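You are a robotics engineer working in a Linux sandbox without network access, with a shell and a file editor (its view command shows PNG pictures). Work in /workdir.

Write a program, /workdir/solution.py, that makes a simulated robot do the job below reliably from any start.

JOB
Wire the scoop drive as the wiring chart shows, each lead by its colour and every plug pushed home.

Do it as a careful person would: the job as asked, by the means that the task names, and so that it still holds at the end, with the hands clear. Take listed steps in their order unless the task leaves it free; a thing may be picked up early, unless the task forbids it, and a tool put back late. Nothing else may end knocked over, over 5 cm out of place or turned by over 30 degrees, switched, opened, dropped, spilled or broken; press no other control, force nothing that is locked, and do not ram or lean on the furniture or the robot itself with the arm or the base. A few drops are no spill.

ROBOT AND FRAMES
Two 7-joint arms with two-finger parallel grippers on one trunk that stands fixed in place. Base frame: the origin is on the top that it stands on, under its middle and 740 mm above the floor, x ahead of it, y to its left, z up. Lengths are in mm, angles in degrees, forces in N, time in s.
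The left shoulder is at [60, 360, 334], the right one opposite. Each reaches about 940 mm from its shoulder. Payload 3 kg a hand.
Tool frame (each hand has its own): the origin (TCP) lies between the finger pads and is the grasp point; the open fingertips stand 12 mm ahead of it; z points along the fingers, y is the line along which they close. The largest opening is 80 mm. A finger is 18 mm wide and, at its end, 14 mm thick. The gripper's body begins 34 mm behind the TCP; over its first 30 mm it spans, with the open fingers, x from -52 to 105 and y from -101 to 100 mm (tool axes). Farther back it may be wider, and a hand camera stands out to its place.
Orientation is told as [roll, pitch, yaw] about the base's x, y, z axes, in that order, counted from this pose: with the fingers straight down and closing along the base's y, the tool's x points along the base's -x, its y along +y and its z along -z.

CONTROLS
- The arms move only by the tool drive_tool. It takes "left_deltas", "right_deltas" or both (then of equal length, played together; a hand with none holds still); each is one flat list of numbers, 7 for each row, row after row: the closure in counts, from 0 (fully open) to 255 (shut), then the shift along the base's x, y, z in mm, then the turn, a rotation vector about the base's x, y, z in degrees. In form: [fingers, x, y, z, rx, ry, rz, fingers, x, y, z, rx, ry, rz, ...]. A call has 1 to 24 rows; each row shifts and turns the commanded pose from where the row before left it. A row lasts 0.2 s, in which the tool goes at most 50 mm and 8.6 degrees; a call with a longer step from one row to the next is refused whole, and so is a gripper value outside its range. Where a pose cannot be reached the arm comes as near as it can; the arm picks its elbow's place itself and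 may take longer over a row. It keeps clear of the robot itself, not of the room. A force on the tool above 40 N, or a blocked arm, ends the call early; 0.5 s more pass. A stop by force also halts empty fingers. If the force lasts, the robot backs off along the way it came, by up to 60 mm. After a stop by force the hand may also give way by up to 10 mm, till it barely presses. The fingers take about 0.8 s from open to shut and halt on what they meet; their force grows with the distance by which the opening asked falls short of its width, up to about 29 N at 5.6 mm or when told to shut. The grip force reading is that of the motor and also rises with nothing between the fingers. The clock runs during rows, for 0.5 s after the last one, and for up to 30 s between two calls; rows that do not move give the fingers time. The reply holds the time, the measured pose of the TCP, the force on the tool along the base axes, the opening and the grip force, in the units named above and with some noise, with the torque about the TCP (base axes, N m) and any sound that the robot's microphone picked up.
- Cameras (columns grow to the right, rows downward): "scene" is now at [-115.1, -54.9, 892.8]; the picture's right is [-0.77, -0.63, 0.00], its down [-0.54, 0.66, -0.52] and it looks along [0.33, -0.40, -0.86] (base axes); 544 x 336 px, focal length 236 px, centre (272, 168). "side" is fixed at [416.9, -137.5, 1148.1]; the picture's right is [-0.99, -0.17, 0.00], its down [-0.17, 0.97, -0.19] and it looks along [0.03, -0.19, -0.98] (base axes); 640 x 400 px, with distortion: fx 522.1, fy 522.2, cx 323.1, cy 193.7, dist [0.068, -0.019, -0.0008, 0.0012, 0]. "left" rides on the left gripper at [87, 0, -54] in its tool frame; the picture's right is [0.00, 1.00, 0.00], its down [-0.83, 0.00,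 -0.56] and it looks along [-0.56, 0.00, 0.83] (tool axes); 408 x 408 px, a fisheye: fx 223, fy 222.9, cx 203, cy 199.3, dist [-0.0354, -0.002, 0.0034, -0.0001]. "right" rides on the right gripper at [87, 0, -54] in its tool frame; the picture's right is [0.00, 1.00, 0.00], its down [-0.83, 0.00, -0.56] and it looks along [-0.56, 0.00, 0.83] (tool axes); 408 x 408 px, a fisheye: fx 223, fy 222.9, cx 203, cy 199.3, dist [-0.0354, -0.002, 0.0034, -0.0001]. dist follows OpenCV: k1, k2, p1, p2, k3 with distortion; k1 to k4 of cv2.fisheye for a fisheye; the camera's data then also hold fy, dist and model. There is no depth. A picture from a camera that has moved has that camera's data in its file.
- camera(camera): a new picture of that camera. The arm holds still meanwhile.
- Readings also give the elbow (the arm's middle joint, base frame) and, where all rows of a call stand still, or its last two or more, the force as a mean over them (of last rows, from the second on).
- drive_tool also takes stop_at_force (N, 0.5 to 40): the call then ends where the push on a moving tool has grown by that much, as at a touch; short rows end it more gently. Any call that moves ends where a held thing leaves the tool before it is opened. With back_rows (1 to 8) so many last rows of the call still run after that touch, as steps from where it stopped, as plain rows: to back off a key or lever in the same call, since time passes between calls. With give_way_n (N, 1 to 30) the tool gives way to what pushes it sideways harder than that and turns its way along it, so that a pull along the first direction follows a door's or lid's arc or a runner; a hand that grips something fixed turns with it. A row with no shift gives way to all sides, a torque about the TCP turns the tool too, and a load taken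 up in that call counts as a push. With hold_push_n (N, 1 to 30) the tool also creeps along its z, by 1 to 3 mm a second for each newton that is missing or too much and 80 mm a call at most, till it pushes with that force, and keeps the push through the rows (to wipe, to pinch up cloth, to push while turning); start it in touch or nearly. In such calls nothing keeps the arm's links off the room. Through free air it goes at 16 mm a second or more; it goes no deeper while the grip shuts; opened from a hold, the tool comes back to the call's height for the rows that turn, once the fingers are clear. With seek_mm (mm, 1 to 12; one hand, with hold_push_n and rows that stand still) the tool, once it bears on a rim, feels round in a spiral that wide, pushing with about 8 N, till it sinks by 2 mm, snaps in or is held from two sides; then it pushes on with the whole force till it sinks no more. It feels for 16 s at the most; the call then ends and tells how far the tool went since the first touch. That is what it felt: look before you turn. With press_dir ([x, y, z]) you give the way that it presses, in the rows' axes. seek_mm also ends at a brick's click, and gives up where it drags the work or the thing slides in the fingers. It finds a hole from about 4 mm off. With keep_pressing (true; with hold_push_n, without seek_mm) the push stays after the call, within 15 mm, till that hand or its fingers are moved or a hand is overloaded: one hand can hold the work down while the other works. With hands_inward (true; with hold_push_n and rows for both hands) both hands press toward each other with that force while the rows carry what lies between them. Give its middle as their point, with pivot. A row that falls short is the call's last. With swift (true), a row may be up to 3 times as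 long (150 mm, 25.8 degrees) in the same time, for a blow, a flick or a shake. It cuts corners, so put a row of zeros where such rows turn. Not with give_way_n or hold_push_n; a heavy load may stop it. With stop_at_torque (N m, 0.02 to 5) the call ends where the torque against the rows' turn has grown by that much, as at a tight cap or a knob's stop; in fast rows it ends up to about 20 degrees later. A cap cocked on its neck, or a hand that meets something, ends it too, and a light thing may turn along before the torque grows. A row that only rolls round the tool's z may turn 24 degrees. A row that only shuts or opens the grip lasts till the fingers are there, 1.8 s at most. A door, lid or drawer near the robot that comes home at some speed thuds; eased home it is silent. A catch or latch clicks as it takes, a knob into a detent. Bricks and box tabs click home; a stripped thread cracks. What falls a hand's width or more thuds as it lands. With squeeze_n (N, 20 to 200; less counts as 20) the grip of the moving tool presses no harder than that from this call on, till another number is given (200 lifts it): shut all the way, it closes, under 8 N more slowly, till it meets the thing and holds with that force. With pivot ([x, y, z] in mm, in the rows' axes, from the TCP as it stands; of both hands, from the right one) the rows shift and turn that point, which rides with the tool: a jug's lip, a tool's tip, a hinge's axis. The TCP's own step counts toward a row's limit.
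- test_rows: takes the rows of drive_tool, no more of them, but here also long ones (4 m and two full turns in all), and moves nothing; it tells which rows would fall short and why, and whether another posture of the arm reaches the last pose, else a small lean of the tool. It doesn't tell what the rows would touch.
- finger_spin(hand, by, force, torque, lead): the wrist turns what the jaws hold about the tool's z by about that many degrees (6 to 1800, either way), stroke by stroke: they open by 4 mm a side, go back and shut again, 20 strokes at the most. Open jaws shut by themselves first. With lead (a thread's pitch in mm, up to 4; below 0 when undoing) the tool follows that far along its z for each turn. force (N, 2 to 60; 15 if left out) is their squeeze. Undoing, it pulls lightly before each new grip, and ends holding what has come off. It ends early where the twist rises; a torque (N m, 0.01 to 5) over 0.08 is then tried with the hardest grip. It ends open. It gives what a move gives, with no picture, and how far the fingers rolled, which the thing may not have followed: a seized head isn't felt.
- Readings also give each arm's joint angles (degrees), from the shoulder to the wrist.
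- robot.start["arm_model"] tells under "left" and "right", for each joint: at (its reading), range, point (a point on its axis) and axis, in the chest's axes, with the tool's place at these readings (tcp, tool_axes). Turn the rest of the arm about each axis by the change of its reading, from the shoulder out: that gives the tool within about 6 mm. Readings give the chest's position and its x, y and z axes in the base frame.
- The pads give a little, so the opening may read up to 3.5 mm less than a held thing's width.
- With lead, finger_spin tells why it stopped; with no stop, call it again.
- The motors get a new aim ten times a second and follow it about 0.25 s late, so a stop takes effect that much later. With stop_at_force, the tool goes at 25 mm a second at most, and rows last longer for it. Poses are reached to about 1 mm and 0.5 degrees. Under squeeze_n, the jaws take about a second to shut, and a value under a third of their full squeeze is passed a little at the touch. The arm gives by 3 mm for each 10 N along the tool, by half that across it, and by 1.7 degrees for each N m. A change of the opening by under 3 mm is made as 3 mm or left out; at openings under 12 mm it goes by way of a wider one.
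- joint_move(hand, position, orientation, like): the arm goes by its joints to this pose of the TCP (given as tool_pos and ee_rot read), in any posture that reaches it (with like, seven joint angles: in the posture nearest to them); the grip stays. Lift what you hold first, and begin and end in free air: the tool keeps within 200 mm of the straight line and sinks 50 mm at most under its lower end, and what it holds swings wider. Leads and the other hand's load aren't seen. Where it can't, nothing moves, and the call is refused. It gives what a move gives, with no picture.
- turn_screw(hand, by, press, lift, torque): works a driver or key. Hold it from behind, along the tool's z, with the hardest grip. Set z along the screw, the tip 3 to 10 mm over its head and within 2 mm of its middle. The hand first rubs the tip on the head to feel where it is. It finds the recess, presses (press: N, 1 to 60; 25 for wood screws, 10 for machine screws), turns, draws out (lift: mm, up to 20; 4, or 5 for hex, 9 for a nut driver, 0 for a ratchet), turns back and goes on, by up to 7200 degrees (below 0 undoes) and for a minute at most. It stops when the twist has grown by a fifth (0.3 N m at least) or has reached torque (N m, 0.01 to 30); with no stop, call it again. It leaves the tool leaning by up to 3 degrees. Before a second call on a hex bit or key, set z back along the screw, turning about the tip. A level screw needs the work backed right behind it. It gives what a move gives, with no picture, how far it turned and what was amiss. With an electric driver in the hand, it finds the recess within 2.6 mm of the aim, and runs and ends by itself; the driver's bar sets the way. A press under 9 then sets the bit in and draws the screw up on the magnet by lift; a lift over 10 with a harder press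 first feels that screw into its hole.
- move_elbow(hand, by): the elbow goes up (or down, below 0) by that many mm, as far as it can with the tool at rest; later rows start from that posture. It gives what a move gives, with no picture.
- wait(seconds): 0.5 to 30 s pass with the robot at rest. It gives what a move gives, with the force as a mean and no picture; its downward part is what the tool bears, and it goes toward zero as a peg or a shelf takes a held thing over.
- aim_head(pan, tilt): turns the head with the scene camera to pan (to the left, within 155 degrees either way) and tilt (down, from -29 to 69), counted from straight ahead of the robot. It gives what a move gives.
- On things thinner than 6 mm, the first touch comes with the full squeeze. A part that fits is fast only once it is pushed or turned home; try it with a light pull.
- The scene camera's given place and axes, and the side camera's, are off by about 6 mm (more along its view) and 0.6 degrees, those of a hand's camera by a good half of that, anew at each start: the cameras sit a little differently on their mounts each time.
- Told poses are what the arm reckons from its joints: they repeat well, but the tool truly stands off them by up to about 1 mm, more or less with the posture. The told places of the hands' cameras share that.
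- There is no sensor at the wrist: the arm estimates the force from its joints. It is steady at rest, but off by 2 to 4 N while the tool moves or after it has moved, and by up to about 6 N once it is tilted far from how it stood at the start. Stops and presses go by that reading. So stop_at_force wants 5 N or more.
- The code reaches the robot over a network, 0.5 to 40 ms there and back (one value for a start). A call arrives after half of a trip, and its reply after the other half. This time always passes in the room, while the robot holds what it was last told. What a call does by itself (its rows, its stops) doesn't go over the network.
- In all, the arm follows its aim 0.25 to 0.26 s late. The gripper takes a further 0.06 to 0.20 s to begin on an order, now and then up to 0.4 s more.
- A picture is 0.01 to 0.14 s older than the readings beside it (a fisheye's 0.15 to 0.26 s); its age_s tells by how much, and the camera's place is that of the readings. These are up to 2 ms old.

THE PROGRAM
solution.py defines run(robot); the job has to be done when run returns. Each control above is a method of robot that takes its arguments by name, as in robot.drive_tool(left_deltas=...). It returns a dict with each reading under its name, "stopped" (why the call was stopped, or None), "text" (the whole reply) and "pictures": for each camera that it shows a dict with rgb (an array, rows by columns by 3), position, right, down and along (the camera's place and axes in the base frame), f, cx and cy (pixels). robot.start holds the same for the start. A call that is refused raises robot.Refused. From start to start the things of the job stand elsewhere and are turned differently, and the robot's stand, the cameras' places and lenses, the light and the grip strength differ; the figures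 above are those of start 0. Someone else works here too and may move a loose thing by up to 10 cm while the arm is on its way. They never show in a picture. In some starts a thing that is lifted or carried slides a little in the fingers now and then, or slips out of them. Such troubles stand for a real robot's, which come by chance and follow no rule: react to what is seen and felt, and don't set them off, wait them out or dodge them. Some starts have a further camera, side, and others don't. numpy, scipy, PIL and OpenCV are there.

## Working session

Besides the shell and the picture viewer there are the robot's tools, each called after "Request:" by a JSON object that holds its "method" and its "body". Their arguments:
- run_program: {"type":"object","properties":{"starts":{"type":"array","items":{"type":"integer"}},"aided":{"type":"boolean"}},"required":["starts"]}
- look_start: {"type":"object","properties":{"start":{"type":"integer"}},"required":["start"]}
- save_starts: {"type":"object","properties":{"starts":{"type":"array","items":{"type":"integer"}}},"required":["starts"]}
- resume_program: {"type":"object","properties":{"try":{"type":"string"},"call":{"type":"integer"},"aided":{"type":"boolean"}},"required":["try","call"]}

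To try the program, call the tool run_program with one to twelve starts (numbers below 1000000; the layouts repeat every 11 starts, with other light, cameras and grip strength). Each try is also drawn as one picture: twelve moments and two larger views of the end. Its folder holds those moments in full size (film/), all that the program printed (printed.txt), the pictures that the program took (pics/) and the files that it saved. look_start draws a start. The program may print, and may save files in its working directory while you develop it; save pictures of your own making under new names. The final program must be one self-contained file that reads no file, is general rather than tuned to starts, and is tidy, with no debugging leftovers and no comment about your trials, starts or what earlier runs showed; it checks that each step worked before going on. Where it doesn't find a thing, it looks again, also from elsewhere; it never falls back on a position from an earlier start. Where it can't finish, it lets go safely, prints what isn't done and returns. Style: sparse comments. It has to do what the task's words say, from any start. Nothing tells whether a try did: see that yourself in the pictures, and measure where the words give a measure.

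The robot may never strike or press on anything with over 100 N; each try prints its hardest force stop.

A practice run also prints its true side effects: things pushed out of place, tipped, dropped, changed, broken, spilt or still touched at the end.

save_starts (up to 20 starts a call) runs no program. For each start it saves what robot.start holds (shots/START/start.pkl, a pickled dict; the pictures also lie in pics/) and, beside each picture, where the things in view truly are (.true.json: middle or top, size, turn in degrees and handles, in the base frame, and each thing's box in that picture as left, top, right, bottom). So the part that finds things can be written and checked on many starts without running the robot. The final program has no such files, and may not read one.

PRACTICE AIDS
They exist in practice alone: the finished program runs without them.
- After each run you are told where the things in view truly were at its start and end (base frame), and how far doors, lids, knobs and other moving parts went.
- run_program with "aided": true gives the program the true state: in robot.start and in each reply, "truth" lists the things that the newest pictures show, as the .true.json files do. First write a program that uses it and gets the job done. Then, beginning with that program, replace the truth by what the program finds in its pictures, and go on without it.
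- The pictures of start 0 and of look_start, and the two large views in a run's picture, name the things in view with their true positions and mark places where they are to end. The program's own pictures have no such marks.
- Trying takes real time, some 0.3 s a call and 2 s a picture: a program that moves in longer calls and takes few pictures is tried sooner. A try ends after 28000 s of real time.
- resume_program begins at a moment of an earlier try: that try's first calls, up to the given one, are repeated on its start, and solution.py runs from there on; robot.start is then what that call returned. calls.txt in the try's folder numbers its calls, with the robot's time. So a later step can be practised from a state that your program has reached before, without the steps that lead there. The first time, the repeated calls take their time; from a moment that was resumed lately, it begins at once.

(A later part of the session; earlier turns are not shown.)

Request:
{"method": "run_program", "body": {"starts": [154,156,157,158,159,160,161,163,164,172,183,188]}}

```text
start 154: the program ran to its end; ended at 648 s after 354 calls; force stops 0; side effects: none; picture: runs/043_start154/film.png
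truly, at the start (base frame, mm): red lead middle [143.0, -237.0, 4.0]; red plug middle [-13.0, -255.0, 7.0], turned 99.0 degrees; red plug middle [297.0, -208.0, 7.0], turned -81.0 degrees; orange lead middle [240.0, -240.0, 3.0]; orange plug middle [85.0, -225.0, 7.0], turned 84.0 degrees; orange plug middle [397.0, -256.0, 7.0], turned -96.0 degrees; black lead middle [650.0, -241.0, 3.0]; black plug middle [472.0, -196.0, 6.0], turned 76.0 degrees; black plug middle [827.0, -286.0, 6.0], turned -104.0 degrees; green lead middle [729.0, -311.0, 3.0]; green plug middle [543.0, -320.0, 6.0], turned 93.0 degrees; green plug middle [916.0, -301.0, 6.0], turned -87.0 degrees; blue lead middle [459.0, -407.0, 3.0]; blue plug middle [231.0, -396.0, 7.0], turned 87.0 degrees; blue plug middle [687.0, -418.0, 7.0], turned -93.0 degrees; wiring chart middle [496.0, 33.0, 140.0], turned 0.0 degrees
truly, at the end (base frame, mm): red lead middle [204.0, -247.0, 24.0]; red plug middle [140.0, -164.0, 34.0], turned 0.0 degrees; red plug middle [252.0, -164.0, 33.0], turned -1.0 degrees; orange lead middle [357.0, -248.0, 25.0]; orange plug middle [318.0, -164.0, 34.0], turned 0.0 degrees; orange plug middle [415.0, -164.0, 34.0], turned 0.0 degrees; black lead middle [569.0, -249.0, 17.0]; black plug middle [465.0, -163.0, 34.0], turned 0.0 degrees; black plug middle [662.0, -163.0, 34.0], turned 0.0 degrees; green lead middle [615.0, -249.0, 21.0]; green plug middle [515.0, -165.0, 34.0], turned 0.0 degrees; green plug middle [728.0, -164.0, 34.0], turned 0.0 degrees; blue lead middle [707.0, -263.0, 17.0]; blue plug middle [565.0, -162.0, 34.0], turned 0.0 degrees; blue plug middle [840.0, -162.0, 34.0], turned 0.0 degrees; wiring chart middle [496.0, 33.0, 140.0], turned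 0.0 degrees
truly, parts that move: stapler arm turns from 0 (shut) to 9 (open) degrees: -0 at the start, -0 to -0 on the way, -0 at the end

start 156: the program ran to its end; ended at 1359 s after 805 calls; force stops 1, the hardest at 40 N; side effects: wd red lead a on the floor; wd red lead b on the floor; picture: runs/043_start156/film.png
truly, at the start (base frame, mm): red lead middle [285.0, -449.0, 4.0]; red plug middle [129.0, -461.0, 7.0], turned 92.0 degrees; red plug middle [443.0, -456.0, 7.0], turned -94.0 degrees; orange lead middle [300.0, -263.0, 3.0]; orange plug middle [144.0, -273.0, 7.0], turned 94.0 degrees; orange plug middle [456.0, -250.0, 7.0], turned -85.0 degrees; black lead middle [672.0, -296.0, 7.0]; black plug middle [493.0, -269.0, 6.0], turned 72.0 degrees; black plug middle [849.0, -274.0, 7.0], turned -76.0 degrees; green lead middle [578.0, -329.0, 5.0]; green plug middle [395.0, -336.0, 6.0], turned 86.0 degrees; green plug middle [762.0, -310.0, 6.0], turned -87.0 degrees; blue lead middle [532.0, -448.0, 3.0]; blue plug middle [305.0, -464.0, 7.0], turned 93.0 degrees; blue plug middle [760.0, -438.0, 7.0], turned -86.0 degrees; wiring chart middle [490.0, -16.0, 140.0], turned 0.0 degrees
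truly, at the end (base frame, mm): red lead middle [555.0, -604.0, -735.0]; red plug middle [580.0, -756.0, -733.0], turned 18.0 degrees; red plug middle [587.0, -463.0, -733.0], turned 142.0 degrees; orange lead middle [357.0, -298.0, 25.0]; orange plug middle [318.0, -214.0, 34.0], turned -1.0 degrees; orange plug middle [415.0, -214.0, 34.0], turned 0.0 degrees; black lead middle [594.0, -281.0, 26.0]; black plug middle [466.0, -213.0, 34.0], turned 4.0 degrees; black plug middle [663.0, -214.0, 34.0], turned 4.0 degrees; green lead middle [457.0, -344.0, 6.0]; green plug middle [414.0, -456.0, 7.0], turned 18.0 degrees; green plug middle [583.0, -260.0, 9.0], turned 137.0 degrees; blue lead middle [698.0, -348.0, 23.0]; blue plug middle [840.0, -212.0, 34.0], turned 180.0 degrees; blue plug middle [490.0, -379.0, 10.0], turned -91.0 degrees; wiring chart middle [490.0, -16.0, 140.0], turned 0.0 degrees
truly, parts that move: stapler arm turns from 0 (shut) to 9 (open) degrees: -0 at the start, -0 to -0 on the way, -0 at the end
Not done: plugs that are not home: red, red, green, green, blue

start 157: the program ran to its end; ended at 550 s after 308 calls; force stops 0; side effects: none; picture: runs/043_start157/film.png
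truly, at the start (base frame, mm): red lead middle [149.0, -214.0, 5.0]; red plug middle [-9.0, -205.0, 7.0], turned 88.0 degrees; red plug middle [305.0, -214.0, 7.0], turned -92.0 degrees; orange lead middle [276.0, -245.0, 3.0]; orange plug middle [127.0, -197.0, 7.0], turned 72.0 degrees; orange plug middle [425.0, -294.0, 7.0], turned -108.0 degrees; black lead middle [739.0, -240.0, 3.0]; black plug middle [556.0, -257.0, 6.0], turned 92.0 degrees; black plug middle [918.0, -205.0, 6.0], turned -77.0 degrees; green lead middle [601.0, -279.0, 3.0]; green plug middle [420.0, -231.0, 6.0], turned 75.0 degrees; green plug middle [781.0, -328.0, 6.0], turned -105.0 degrees; blue lead middle [429.0, -367.0, 3.0]; blue plug middle [201.0, -371.0, 7.0], turned 91.0 degrees; blue plug middle [658.0, -362.0, 7.0], turned -89.0 degrees; wiring chart middle [518.0, 38.0, 140.0], turned 0.0 degrees
truly, at the end (base frame, mm): red lead middle [205.0, -247.0, 27.0]; red plug middle [140.0, -164.0, 34.0], turned 0.0 degrees; red plug middle [252.0, -164.0, 34.0], turned 0.0 degrees; orange lead middle [357.0, -248.0, 24.0]; orange plug middle [318.0, -164.0, 34.0], turned 0.0 degrees; orange plug middle [415.0, -164.0, 33.0], turned 0.0 degrees; black lead middle [568.0, -249.0, 18.0]; black plug middle [465.0, -163.0, 34.0], turned 0.0 degrees; black plug middle [662.0, -163.0, 34.0], turned 0.0 degrees; green lead middle [616.0, -249.0, 21.0]; green plug middle [515.0, -164.0, 34.0], turned 0.0 degrees; green plug middle [728.0, -164.0, 34.0], turned 0.0 degrees; blue lead middle [707.0, -263.0, 17.0]; blue plug middle [565.0, -162.0, 34.0], turned 0.0 degrees; blue plug middle [840.0, -162.0, 34.0], turned 0.0 degrees; wiring chart middle [518.0, 38.0, 140.0], turned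 0.0 degrees
truly, parts that move: stapler arm turns from 0 (shut) to 9 (open) degrees: -0 at the start, -0 to -0 on the way, -0 at the end

start 158: the program ran to its end; ended at 809 s after 442 calls; force stops 0; side effects: none; picture: runs/043_start158/film.png
truly, at the start (base frame, mm): red lead middle [155.0, -218.0, 3.0]; red plug middle [-1.0, -204.0, 7.0], turned 85.0 degrees; red plug middle [311.0, -232.0, 7.0], turned -95.0 degrees; orange lead middle [295.0, -206.0, 3.0]; orange plug middle [140.0, -182.0, 7.0], turned 81.0 degrees; orange plug middle [450.0, -229.0, 7.0], turned -99.0 degrees; black lead middle [706.0, -210.0, 3.0]; black plug middle [524.0, -214.0, 6.0], turned 91.0 degrees; black plug middle [889.0, -206.0, 6.0], turned -89.0 degrees; green lead middle [645.0, -357.0, 4.0]; green plug middle [463.0, -321.0, 6.0], turned 80.0 degrees; green plug middle [825.0, -402.0, 6.0], turned -105.0 degrees; blue lead middle [444.0, -360.0, 3.0]; blue plug middle [219.0, -398.0, 7.0], turned 101.0 degrees; blue plug middle [663.0, -304.0, 7.0], turned -74.0 degrees; wiring chart middle [490.0, 34.0, 140.0], turned 0.0 degrees
truly, at the end (base frame, mm): red lead middle [206.0, -247.0, 28.0]; red plug middle [140.0, -164.0, 34.0], turned 0.0 degrees; red plug middle [252.0, -164.0, 35.0], turned 0.0 degrees; orange lead middle [359.0, -248.0, 23.0]; orange plug middle [318.0, -164.0, 34.0], turned 0.0 degrees; orange plug middle [415.0, -164.0, 34.0], turned 0.0 degrees; black lead middle [569.0, -249.0, 18.0]; black plug middle [465.0, -163.0, 34.0], turned 0.0 degrees; black plug middle [662.0, -163.0, 34.0], turned 0.0 degrees; green lead middle [616.0, -249.0, 21.0]; green plug middle [515.0, -164.0, 34.0], turned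 0.0 degrees; green plug middle [728.0, -164.0, 34.0], turned 0.0 degrees; blue lead middle [707.0, -263.0, 17.0]; blue plug middle [565.0, -162.0, 34.0], turned 0.0 degrees; blue plug middle [840.0, -162.0, 34.0], turned 0.0 degrees; wiring chart middle [490.0, 34.0, 140.0], turned 0.0 degrees
truly, parts that move: stapler arm turns from 0 (shut) to 9 (open) degrees: -0 at the start, -0 to -0 on the way, -0 at the end

start 159: the program ran to its end; ended at 647 s after 351 calls; force stops 0; side effects: none; picture: runs/043_start159/film.png
truly, at the start (base frame, mm): red lead middle [317.0, -265.0, 3.0]; red plug middle [166.0, -308.0, 7.0], turned 106.0 degrees; red plug middle [468.0, -223.0, 7.0], turned -74.0 degrees; orange lead middle [262.0, -187.0, 3.0]; orange plug middle [106.0, -193.0, 7.0], turned 92.0 degrees; orange plug middle [419.0, -181.0, 7.0], turned -88.0 degrees; black lead middle [627.0, -354.0, 3.0]; black plug middle [444.0, -347.0, 6.0], turned 88.0 degrees; black plug middle [810.0, -363.0, 6.0], turned -93.0 degrees; green lead middle [742.0, -323.0, 4.0]; green plug middle [563.0, -372.0, 6.0], turned 105.0 degrees; green plug middle [922.0, -275.0, 6.0], turned -75.0 degrees; blue lead middle [421.0, -386.0, 3.0]; blue plug middle [193.0, -393.0, 7.0], turned 92.0 degrees; blue plug middle [649.0, -379.0, 7.0], turned -88.0 degrees; wiring chart middle [490.0, 34.0, 140.0], turned 0.0 degrees
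truly, at the end (base frame, mm): red lead middle [206.0, -247.0, 26.0]; red plug middle [140.0, -164.0, 34.0], turned 0.0 degrees; red plug middle [252.0, -164.0, 34.0], turned 0.0 degrees; orange lead middle [358.0, -248.0, 24.0]; orange plug middle [318.0, -164.0, 34.0], turned 0.0 degrees; orange plug middle [415.0, -164.0, 34.0], turned 0.0 degrees; black lead middle [569.0, -249.0, 20.0]; black plug middle [465.0, -163.0, 34.0], turned 0.0 degrees; black plug middle [662.0, -163.0, 34.0], turned 0.0 degrees; green lead middle [613.0, -248.0, 20.0]; green plug middle [515.0, -164.0, 34.0], turned 0.0 degrees; green plug middle [728.0, -164.0, 34.0], turned 0.0 degrees; blue lead middle [707.0, -263.0, 17.0]; blue plug middle [565.0, -162.0, 34.0], turned 0.0 degrees; blue plug middle [840.0, -162.0, 34.0], turned 0.0 degrees; wiring chart middle [490.0, 34.0, 140.0], turned 0.0 degrees
truly, parts that move: stapler arm turns from 0 (shut) to 9 (open) degrees: -0 at the start, -0 to -0 on the way, -0 at the end

start 160: the program ran to its end; ended at 809 s after 418 calls; force stops 0; side effects: none; picture: runs/043_start160/film.png
truly, at the start (base frame, mm): red lead middle [337.0, -374.0, 3.0]; red plug middle [181.0, -389.0, 7.0], turned 96.0 degrees; red plug middle [493.0, -358.0, 7.0], turned -84.0 degrees; orange lead middle [297.0, -218.0, 3.0]; orange plug middle [145.0, -254.0, 7.0], turned 103.0 degrees; orange plug middle [450.0, -182.0, 7.0], turned -77.0 degrees; black lead middle [743.0, -238.0, 3.0]; black plug middle [562.0, -264.0, 6.0], turned 98.0 degrees; black plug middle [924.0, -213.0, 6.0], turned -82.0 degrees; green lead middle [678.0, -307.0, 3.0]; green plug middle [492.0, -307.0, 6.0], turned 90.0 degrees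; green plug middle [865.0, -307.0, 6.0], turned -90.0 degrees; blue lead middle [538.0, -409.0, 3.0]; blue plug middle [310.0, -400.0, 7.0], turned 88.0 degrees; blue plug middle [766.0, -418.0, 7.0], turned -92.0 degrees; wiring chart middle [490.0, 34.0, 140.0], turned 0.0 degrees
truly, at the end (base frame, mm): red lead middle [206.0, -247.0, 25.0]; red plug middle [140.0, -164.0, 34.0], turned 0.0 degrees; red plug middle [252.0, -164.0, 34.0], turned 0.0 degrees; orange lead middle [357.0, -248.0, 24.0]; orange plug middle [318.0, -164.0, 34.0], turned 0.0 degrees; orange plug middle [415.0, -164.0, 34.0], turned 0.0 degrees; black lead middle [568.0, -249.0, 17.0]; black plug middle [465.0, -163.0, 34.0], turned 0.0 degrees; black plug middle [662.0, -163.0, 34.0], turned 0.0 degrees; green lead middle [616.0, -249.0, 21.0]; green plug middle [515.0, -164.0, 34.0], turned 0.0 degrees; green plug middle [728.0, -164.0, 34.0], turned 0.0 degrees; blue lead middle [707.0, -263.0, 17.0]; blue plug middle [565.0, -162.0, 34.0], turned 0.0 degrees; blue plug middle [840.0, -162.0, 34.0], turned 0.0 degrees; wiring chart middle [490.0, 34.0, 140.0], turned 0.0 degrees
truly, parts that move: stapler arm turns from 0 (shut) to 9 (open) degrees: -0 at the start, -0 to -0 on the way, -0 at the end

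start 161: the program ran to its end; ended at 806 s after 453 calls; force stops 0; side effects: none; picture: runs/043_start161/film.png
truly, at the start (base frame, mm): red lead middle [355.0, -390.0, 5.0]; red plug middle [199.0, -375.0, 7.0], turned 82.0 degrees; red plug middle [510.0, -418.0, 7.0], turned -98.0 degrees; orange lead middle [341.0, -207.0, 3.0]; orange plug middle [185.0, -192.0, 7.0], turned 85.0 degrees; orange plug middle [497.0, -222.0, 7.0], turned -95.0 degrees; black lead middle [624.0, -271.0, 3.0]; black plug middle [441.0, -259.0, 6.0], turned 86.0 degrees; black plug middle [806.0, -284.0, 6.0], turned -94.0 degrees; green lead middle [657.0, -191.0, 3.0]; green plug middle [471.0, -187.0, 6.0], turned 89.0 degrees; green plug middle [844.0, -195.0, 6.0], turned -91.0 degrees; blue lead middle [494.0, -401.0, 3.0]; blue plug middle [266.0, -386.0, 7.0], turned 86.0 degrees; blue plug middle [722.0, -415.0, 7.0], turned -94.0 degrees; wiring chart middle [490.0, 34.0, 140.0], turned 0.0 degrees
truly, at the end (base frame, mm): red lead middle [209.0, -248.0, 28.0]; red plug middle [140.0, -164.0, 34.0], turned 0.0 degrees; red plug middle [252.0, -164.0, 34.0], turned 0.0 degrees; orange lead middle [357.0, -247.0, 24.0]; orange plug middle [318.0, -164.0, 34.0], turned 0.0 degrees; orange plug middle [415.0, -164.0, 34.0], turned 0.0 degrees; black lead middle [571.0, -248.0, 20.0]; black plug middle [465.0, -163.0, 34.0], turned 0.0 degrees; black plug middle [662.0, -163.0, 34.0], turned 0.0 degrees; green lead middle [615.0, -248.0, 18.0]; green plug middle [515.0, -164.0, 34.0], turned 0.0 degrees; green plug middle [728.0, -164.0, 34.0], turned 0.0 degrees; blue lead middle [707.0, -263.0, 17.0]; blue plug middle [565.0, -162.0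, 34.0], turned 0.0 degrees; blue plug middle [840.0, -162.0, 34.0], turned 0.0 degrees; wiring chart middle [490.0, 34.0, 140.0], turned 0.0 degrees
truly, parts that move: stapler arm turns from 0 (shut) to 9 (open) degrees: -0 at the start, -0 to -0 on the way, -0 at the end

start 163: the program ran to its end; ended at 559 s after 307 calls; force stops 0; side effects: none; picture: runs/043_start163/film.png
truly, at the start (base frame, mm): red lead middle [184.0, -250.0, 3.0]; red plug middle [32.0, -212.0, 7.0], turned 76.0 degrees; red plug middle [336.0, -289.0, 7.0], turned -104.0 degrees; orange lead middle [277.0, -238.0, 3.0]; orange plug middle [122.0, -215.0, 7.0], turned 82.0 degrees; orange plug middle [432.0, -260.0, 7.0], turned -98.0 degrees; black lead middle [630.0, -272.0, 3.0]; black plug middle [451.0, -312.0, 6.0], turned 103.0 degrees; black plug middle [808.0, -231.0, 6.0], turned -77.0 degrees; green lead middle [743.0, -297.0, 3.0]; green plug middle [557.0, -305.0, 6.0], turned 92.0 degrees; green plug middle [930.0, -290.0, 6.0], turned -88.0 degrees; blue lead middle [564.0, -387.0, 3.0]; blue plug middle [336.0, -406.0, 7.0], turned 95.0 degrees; blue plug middle [792.0, -369.0, 7.0], turned -85.0 degrees; wiring chart middle [490.0, 34.0, 140.0], turned 0.0 degrees
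truly, at the end (base frame, mm): red lead middle [206.0, -247.0, 25.0]; red plug middle [140.0, -164.0, 34.0], turned 0.0 degrees; red plug middle [252.0, -164.0, 34.0], turned 0.0 degrees; orange lead middle [357.0, -248.0, 23.0]; orange plug middle [318.0, -164.0, 34.0], turned 0.0 degrees; orange plug middle [415.0, -164.0, 34.0], turned 0.0 degrees; black lead middle [569.0, -249.0, 18.0]; black plug middle [465.0, -163.0, 34.0], turned 0.0 degrees; black plug middle [662.0, -163.0, 34.0], turned 0.0 degrees; green lead middle [616.0, -249.0, 21.0]; green plug middle [515.0, -164.0, 34.0], turned 0.0 degrees; green plug middle [728.0, -164.0, 34.0], turned 0.0 degrees; blue lead middle [707.0, -263.0, 17.0]; blue plug middle [565.0, -162.0, 34.0], turned 0.0 degrees; blue plug middle [840.0, -162.0, 34.0], turned 0.0 degrees; wiring chart middle [490.0, 34.0, 140.0], turned 0.0 degrees
truly, parts that move: stapler arm turns from 0 (shut) to 9 (open) degrees: -0 at the start, -0 to -0 on the way, -0 at the end

start 164: the program ran to its end; ended at 793 s after 410 calls; force stops 0; side effects: none; picture: runs/043_start164/film.png
truly, at the start (base frame, mm): red lead middle [146.0, -203.0, 5.0]; red plug middle [-11.0, -181.0, 7.0], turned 85.0 degrees; red plug middle [301.0, -210.0, 7.0], turned -95.0 degrees; orange lead middle [282.0, -247.0, 3.0]; orange plug middle [135.0, -191.0, 7.0], turned 69.0 degrees; orange plug middle [429.0, -302.0, 7.0], turned -111.0 degrees; black lead middle [588.0, -251.0, 3.0]; black plug middle [405.0, -249.0, 6.0], turned 89.0 degrees; black plug middle [771.0, -253.0, 6.0], turned -91.0 degrees; green lead middle [723.0, -314.0, 3.0]; green plug middle [541.0, -354.0, 6.0], turned 103.0 degrees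; green plug middle [905.0, -273.0, 6.0], turned -77.0 degrees; blue lead middle [564.0, -390.0, 3.0]; blue plug middle [336.0, -368.0, 7.0], turned 84.0 degrees; blue plug middle [791.0, -413.0, 7.0], turned -96.0 degrees; wiring chart middle [495.0, 35.0, 140.0], turned 1.0 degrees
truly, at the end (base frame, mm): red lead middle [205.0, -247.0, 27.0]; red plug middle [140.0, -164.0, 34.0], turned 0.0 degrees; red plug middle [252.0, -164.0, 34.0], turned 0.0 degrees; orange lead middle [358.0, -248.0, 23.0]; orange plug middle [318.0, -164.0, 34.0], turned 0.0 degrees; orange plug middle [415.0, -164.0, 33.0], turned 0.0 degrees; black lead middle [569.0, -249.0, 18.0]; black plug middle [465.0, -163.0, 34.0], turned 0.0 degrees; black plug middle [662.0, -163.0, 34.0], turned 0.0 degrees; green lead middle [616.0, -249.0, 21.0]; green plug middle [515.0, -164.0, 34.0], turned 0.0 degrees; green plug middle [728.0, -164.0, 34.0], turned -1.0 degrees; blue lead middle [707.0, -263.0, 17.0]; blue plug middle [565.0, -162.0, 34.0], turned 0.0 degrees; blue plug middle [840.0, -162.0, 34.0], turned 0.0 degrees; wiring chart middle [495.0, 35.0, 140.0], turned 1.0 degrees
truly, parts that move: stapler arm turns from 0 (shut) to 9 (open) degrees: -0 at the start, -0 to -0 on the way, -0 at the end

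start 172: the program ran to its end; ended at 624 s after 342 calls; force stops 0; side effects: none; picture: runs/043_start172/film.png
truly, at the start (base frame, mm): red lead middle [355.0, -390.0, 5.0]; red plug middle [199.0, -375.0, 7.0], turned 82.0 degrees; red plug middle [510.0, -418.0, 7.0], turned -98.0 degrees; orange lead middle [341.0, -207.0, 3.0]; orange plug middle [185.0, -192.0, 7.0], turned 85.0 degrees; orange plug middle [497.0, -222.0, 7.0], turned -95.0 degrees; black lead middle [624.0, -271.0, 3.0]; black plug middle [441.0, -259.0, 6.0], turned 86.0 degrees; black plug middle [806.0, -284.0, 6.0], turned -94.0 degrees; green lead middle [657.0, -191.0, 3.0]; green plug middle [471.0, -187.0, 6.0], turned 89.0 degrees; green plug middle [844.0, -195.0, 6.0], turned -91.0 degrees; blue lead middle [494.0, -401.0, 3.0]; blue plug middle [266.0, -386.0, 7.0], turned 86.0 degrees; blue plug middle [722.0, -415.0, 7.0], turned -94.0 degrees; wiring chart middle [490.0, 34.0, 140.0], turned 0.0 degrees
truly, at the end (base frame, mm): red lead middle [209.0, -248.0, 26.0]; red plug middle [140.0, -164.0, 34.0], turned 0.0 degrees; red plug middle [252.0, -164.0, 34.0], turned 0.0 degrees; orange lead middle [357.0, -248.0, 25.0]; orange plug middle [318.0, -164.0, 34.0], turned 0.0 degrees; orange plug middle [415.0, -164.0, 34.0], turned 0.0 degrees; black lead middle [569.0, -249.0, 18.0]; black plug middle [465.0, -163.0, 34.0], turned 0.0 degrees; black plug middle [662.0, -163.0, 34.0], turned 0.0 degrees; green lead middle [616.0, -249.0, 20.0]; green plug middle [515.0, -164.0, 34.0], turned 0.0 degrees; green plug middle [728.0, -164.0, 34.0], turned 0.0 degrees; blue lead middle [707.0, -263.0, 17.0]; blue plug middle [565.0, -162.0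, 34.0], turned 0.0 degrees; blue plug middle [840.0, -162.0, 34.0], turned 0.0 degrees; wiring chart middle [490.0, 34.0, 140.0], turned 0.0 degrees
truly, parts that move: stapler arm turns from 0 (shut) to 9 (open) degrees: -0 at the start, -0 to -0 on the way, -0 at the end

start 183: the program ran to its end; ended at 606 s after 333 calls; force stops 0; side effects: none; picture: runs/043_start183/film.png
truly, at the start (base frame, mm): red lead middle [355.0, -390.0, 5.0]; red plug middle [199.0, -375.0, 7.0], turned 82.0 degrees; red plug middle [510.0, -418.0, 7.0], turned -98.0 degrees; orange lead middle [341.0, -207.0, 3.0]; orange plug middle [185.0, -192.0, 7.0], turned 85.0 degrees; orange plug middle [497.0, -222.0, 7.0], turned -95.0 degrees; black lead middle [624.0, -271.0, 3.0]; black plug middle [441.0, -259.0, 6.0], turned 86.0 degrees; black plug middle [806.0, -284.0, 6.0], turned -94.0 degrees; green lead middle [657.0, -191.0, 3.0]; green plug middle [471.0, -187.0, 6.0], turned 89.0 degrees; green plug middle [844.0, -195.0, 6.0], turned -91.0 degrees; blue lead middle [494.0, -401.0, 3.0]; blue plug middle [266.0, -386.0, 7.0], turned 86.0 degrees; blue plug middle [722.0, -415.0, 7.0], turned -94.0 degrees; wiring chart middle [490.0, 34.0, 140.0], turned 0.0 degrees
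truly, at the end (base frame, mm): red lead middle [209.0, -248.0, 28.0]; red plug middle [140.0, -164.0, 34.0], turned 0.0 degrees; red plug middle [252.0, -164.0, 34.0], turned 0.0 degrees; orange lead middle [357.0, -248.0, 26.0]; orange plug middle [318.0, -164.0, 35.0], turned 0.0 degrees; orange plug middle [415.0, -164.0, 34.0], turned 0.0 degrees; black lead middle [569.0, -249.0, 18.0]; black plug middle [465.0, -163.0, 34.0], turned 0.0 degrees; black plug middle [662.0, -163.0, 34.0], turned 0.0 degrees; green lead middle [616.0, -250.0, 22.0]; green plug middle [515.0, -164.0, 34.0], turned 0.0 degrees; green plug middle [728.0, -164.0, 34.0], turned 0.0 degrees; blue lead middle [707.0, -263.0, 18.0]; blue plug middle [565.0, -162.0, 34.0], turned 0.0 degrees; blue plug middle [840.0, -162.0, 34.0], turned 0.0 degrees; wiring chart middle [490.0, 34.0, 140.0], turned 0.0 degrees
truly, parts that move: stapler arm turns from 0 (shut) to 9 (open) degrees: -0 at the start, -0 to -0 on the way, -0 at the end

start 188: the program ran to its end; ended at 694 s after 381 calls; force stops 0; side effects: none; picture: runs/043_start188/film.png
truly, at the start (base frame, mm): red lead middle [356.0, -360.0, 3.0]; red plug middle [207.0, -410.0, 7.0], turned 109.0 degrees; red plug middle [505.0, -310.0, 7.0], turned -71.0 degrees; orange lead middle [451.0, -242.0, 3.0]; orange plug middle [297.0, -274.0, 7.0], turned 102.0 degrees; orange plug middle [604.0, -211.0, 7.0], turned -78.0 degrees; black lead middle [670.0, -196.0, 3.0]; black plug middle [488.0, -211.0, 6.0], turned 95.0 degrees; black plug middle [853.0, -180.0, 6.0], turned -85.0 degrees; green lead middle [726.0, -285.0, 3.0]; green plug middle [541.0, -259.0, 6.0], turned 82.0 degrees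; green plug middle [910.0, -310.0, 6.0], turned -98.0 degrees; blue lead middle [603.0, -378.0, 3.0]; blue plug middle [375.0, -398.0, 7.0], turned 95.0 degrees; blue plug middle [830.0, -358.0, 7.0], turned -85.0 degrees; wiring chart middle [512.0, 37.0, 140.0], turned 1.0 degrees
truly, at the end (base frame, mm): red lead middle [255.0, -247.0, 25.0]; red plug middle [190.0, -164.0, 34.0], turned 0.0 degrees; red plug middle [302.0, -164.0, 34.0], turned -1.0 degrees; orange lead middle [407.0, -248.0, 25.0]; orange plug middle [368.0, -164.0, 34.0], turned 0.0 degrees; orange plug middle [465.0, -164.0, 34.0], turned 0.0 degrees; black lead middle [619.0, -249.0, 18.0]; black plug middle [515.0, -163.0, 34.0], turned 0.0 degrees; black plug middle [712.0, -163.0, 34.0], turned 0.0 degrees; green lead middle [666.0, -249.0, 20.0]; green plug middle [565.0, -164.0, 34.0], turned 0.0 degrees; green plug middle [778.0, -164.0, 34.0], turned 0.0 degrees; blue lead middle [756.0, -263.0, 17.0]; blue plug middle [615.0, -162.0, 34.0], turned 0.0 degrees; blue plug middle [890.0, -162.0, 34.0], turned 0.0 degrees; wiring chart middle [512.0, 37.0, 140.0], turned 1.0 degrees
truly, parts that move: stapler arm turns from 0 (shut) to 9 (open) degrees: -0 at the start, -0 to -0 on the way, -0 at the end
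```

```bash
cd /workdir; ./lg.sh runs/043_start156 | cut -c1-220 | head -150
```

```text
== runs/043_start156
relocate red (443,257,-4) s251 via (875,180,7) v-52 |c 0.69 L6.5
relocate red (568,211,-174) s138 via (312,144,174) v-18 |c 0.71 L0.4
insert red (312,144,177) leftR s138 via (312,132,173) v43 -> (363,141,5) |c 0.74 L3.3
ANGLES [20, 0] |p8.5 NO |p8.6 NO
SETBACK the plug did not click home [144. -227.2 45.6] 12.2 [50. 42. 28. 110. 4. 42. -20.]
rake orange (457,52,6) s415 via (457,120,0) v-56
relocate orange (453,124,-13) s415 via (875,216,-12) v-15 |c 0.72 L15.1
insert orange (565,172,174) s317 via (492,120,166) v19 -> (542,151,2) |c 0.59 L22.4 |p5.3 NO |p1.2+
insert orange (506,231,-26) s415 via (506,231,-26) v30 |c 0.73 L0.5 |p3.5+
relocate black (537,158,-145) rightR s465 via (504,144,191) v-14 |c 0.81 L3.0
insert black (505,146,-168) s465 via (371,180,192) v-0 -> (715,105,20) |c 0.89 L2.2 |p0.5+
rake black (727,82,35) s663 via (726,120,0) v-11
insert black (738,118,17) s663 via (738,118,17) v39 |c 0.90 L2.1 |p2.9+
insert green (690,114,18) s729 via (690,114,18) v26 -> (445,159,172) |c 0.76 L4.9 |p1.8+
insert green (422,162,-173) s515 via (422,162,187) v29 |c 0.72 L2.9 |p1.4+
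insert blue (757,240,17) s840 via (756,120,21) v21 -> (486,229,179) |c 0.77 L2.6 |p2.8+
relocate blue (807,245,60) rightC s565 via (879,72,60) v-215 |c 0.94 L0.0
relocate blue (745,251,-99) rightR s565 via (491,192,172) v3 |c 0.01 L0.0
SETBACK the plug is not where it was [745.1 -453.1 110.7] 34.0 [-10. 41. -0. 92. 22. 49. -106.]
INSPECT True [0:-101 0:-101 1:2 1:0 1:0 1:-1 1:0 1:0 0:-101 0:-101]
insert blue (600,149,14) s840 via (600,149,16) v33 -> (478,197,172) |c 0.64 L13.4
SETBACK the fingers did not close on the plug [599.4 -349.7 18.9] 12.9 [6. 33. -1. 132. 29. 4. -34.]
insert blue (601,148,15) s840 via (601,148,16) v2 -> (478,197,172) |c 0.64 L13.8
SETBACK the fingers did not close on the plug [599.7 -349.7 18.3] 12.9 [6. 33. -1. 132. 31. 4. -38.]
rake blue (601,149,18) s840 via (601,120,0) v-11
insert blue (604,151,8) s840 via (604,151,16) v-40 -> (478,198,172) |c 0.61 L28.6
SETBACK the fingers did not close on the plug [601.8 -353.5 18.5] 12.9 [14. 34. -7. 131. 40. 5. -35.]
relocate blue (604,152,2) rightC s840 via (852,144,9) v-45 |c 0.96 L28.8 |rim
insert blue (852,131,2) s840 via (840,120,14) v92 -> (481,210,175) |c 0.76 L5.6 |p9.3 NO |p9.5 NO
SETBACK the arm fell short [840.4 -239. 42.4] 15.2 [1. 69. 11. 52. 2. 58. -86.]
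relocate blue (489,223,161) s840 via (803,156,-17) v-7 |c 0.54 L0.6
SETBACK the fingers did not close on the plug [492.4 -421. 15.8] 13.3 [-1. 26. -6. 139. 14. 28. -175.]
insert blue (492,221,152) s840 via (492,221,90) v80 -> (473,169,166) |c 0.55 L0.2
SETBACK the fingers did not close on the plug [493. -420.4 15.9] 13.3 [25. 30. -29. 137. 37. 33. -189.]
insert blue (493,221,152) s840 via (493,221,90) v50 -> (473,169,166) |c 0.56 L0.6
SETBACK the fingers did not close on the plug [492.8 -420. 15.1] 13.3 [-2. 26. -5. 139. 13. 27. -174.]
rake blue (493,221,154) s840 via (493,192,0) v10
insert blue (490,191,150) s840 via (490,191,90) v148 -> (473,169,166) |c 0.54 L1.2
SETBACK the fingers did not close on the plug [490.9 -389.3 15.5] 13.3 [-0. 25. -3. 140. 15. 26. -169.]
insert blue (489,189,150) s840 via (828,120,90) v117 -> (472,162,164) |c 0.52 L1.9
SETBACK the fingers did not close on the plug [489.9 -388.7 18. ] 12.9 [18. 26. -19. 140. 29. 30. -180.]
insert blue (489,189,150) s840 via (489,189,90) v87 -> (472,161,164) |c 0.55 L1.2
SETBACK the fingers did not close on the plug [490.6 -387.6 14.7] 13.3 [0. 25. -4. 140. 15. 26. -169.]
rake blue (491,188,150) s840 via (490,168,0) v6
insert blue (487,172,146) s840 via (487,172,90) v189 -> (471,148,161) |c 0.50 L1.0
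SETBACK the fingers did not close on the plug [488.6 -370.7 16.3] 13.3 [1. 24. -2. 141. 17. 26. -163.]
insert blue (487,172,143) s840 via (487,172,90) v159 -> (471,139,159) |c 0.54 L1.4
SETBACK the fingers did not close on the plug [488.4 -369.6 15.9] 13.3 [18. 26. -17. 140. 32. 28. -172.]
insert blue (489,170,141) s840 via (489,170,90) v129 -> (470,138,159) |c 0.53 L0.8
SETBACK the fingers did not close on the plug [490.1 -368.7 15.6] 13.3 [1. 25. -2. 141. 18. 25. -161.]
rake blue (489,169,141) s840 via (489,144,0) v10
insert blue (490,157,130) s840 via (792,144,90) v159 -> (470,105,152) |c 0.55 L0.3
SETBACK the fingers did not close on the plug [490.4 -357.1 15.7] 13.3 [0. 24. -0. 142. 22. 23. -153.]
rake blue (490,158,130) s840 via (489,132,0) v-19
insert blue (490,125,128) s840 via (804,132,90) v203 -> (471,92,149) |c 0.51 L1.3
SETBACK the fingers did not close on the plug [490.6 -324. 17.2] 12.9 [3. 24. 2. 142. 24. 22. -148.]
insert blue (491,124,116) s840 via (792,120,90) v160 -> (473,79,146) |c 0.52 L2.6
SETBACK the fingers did not close on the plug [490.8 -325.3 18.5] 12.9 [17. 25. -11. 142. 42. 24. -150.]
insert blue (491,124,112) s840 via (792,120,90) v129 -> (473,79,146) |c 0.52 L2.6
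SETBACK the fingers did not close on the plug [491.7 -325.6 18.7] 12.9 [1. 24. 3. 143. 30. 20. -140.]
relocate blue (459,74,138) rightC s565 via (876,120,2) v-62 |c 0.75 L4.8
SETBACK something is in the fingers way [502.9 -310.9 39. ] 20.0 [18. 23. -11. 139. 23. 31. -163.]
relocate blue (492,125,109) rightF s840 via (851,192,-17) v-66 |c 0.49 L2.6
SETBACK the fingers did not close on the plug [493.3 -327.2 19. ] 12.9 [2. 25. -1. 139. 43. 32. -149.]
relocate blue (493,125,111) rightC s840 via (851,192,-17) v-87 |c 0.93 L3.1 |rim
insert blue (856,186,4) s840 via (856,186,4) v256 -> (476,55,141) |c 0.78 L2.1 |p2.4+
rake blue (502,72,154) s565 via (502,120,0) v-103
SETBACK something is in the fingers way [502. -236.7 33.5] 10.0 [2. 24. 12. 140. 62. 23. -137.]
INSPECT True [0:-100 0:-100 1:1 1:1 1:0 1:0 0:-100 1:0 0:-100 1:-1]
RESEAT green 729.0 0.0 |p-1.0 NO |p-0.6+
INSPECT False [0:-100 0:-100 1:2 1:1 1:0 1:0 0:-100 1:-1 0:-100 1:0]
relocate green (507,26,107) rightC s515 via (456,144,169) v-218 |c 0.94 L21.7
SETBACK something is in the fingers way [523.1 -281. 36.5] 20.0 [9. 24. 1. 138. 31. 23. -127.]
relocate green (508,25,107) rightC s515 via (456,144,169) v-257 |c 0.92 L22.9
SETBACK something is in the fingers way [522.1 -281.1 36.9] 20.0 [20. 24. -9. 138. 39. 25. -132.]
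relocate green (507,25,107) rightC s515 via (456,144,169) v-297 |c 0.93 L20.7
SETBACK something is in the fingers way [521.2 -280.7 36.5] 20.0 [2. 24. 7. 139. 26. 21. -123.]
relocate green (611,149,-10) rightC s515 via (846,201,-10) v-105 |c 0.74 L27.2 |rim
relocate green (719,176,-98) rightR s515 via (467,192,183) v-1 |c 0.01 L7.0
SETBACK the plug is not where it was [718.4 -378.6 110.5] 34.8 [-12. 36. 8. 102. 17. 43. -100.]
INSPECT True [0:-101 0:-101 1:2 1:0 1:0 1:0 0:-101 0:-101 0:-101 1:0]
relocate blue (519,98,163) rightC s565 via (491,180,170) v-65 |c 0.90 L1.7 |rim
INSPECT False [0:-101 0:-101 1:1 1:0 1:0 1:0 0:-101 0:-101 0:-101 1:-1]
END [red, red, green, green, blue] t=1359 stops so far: 1, the hardest at 40 N
```

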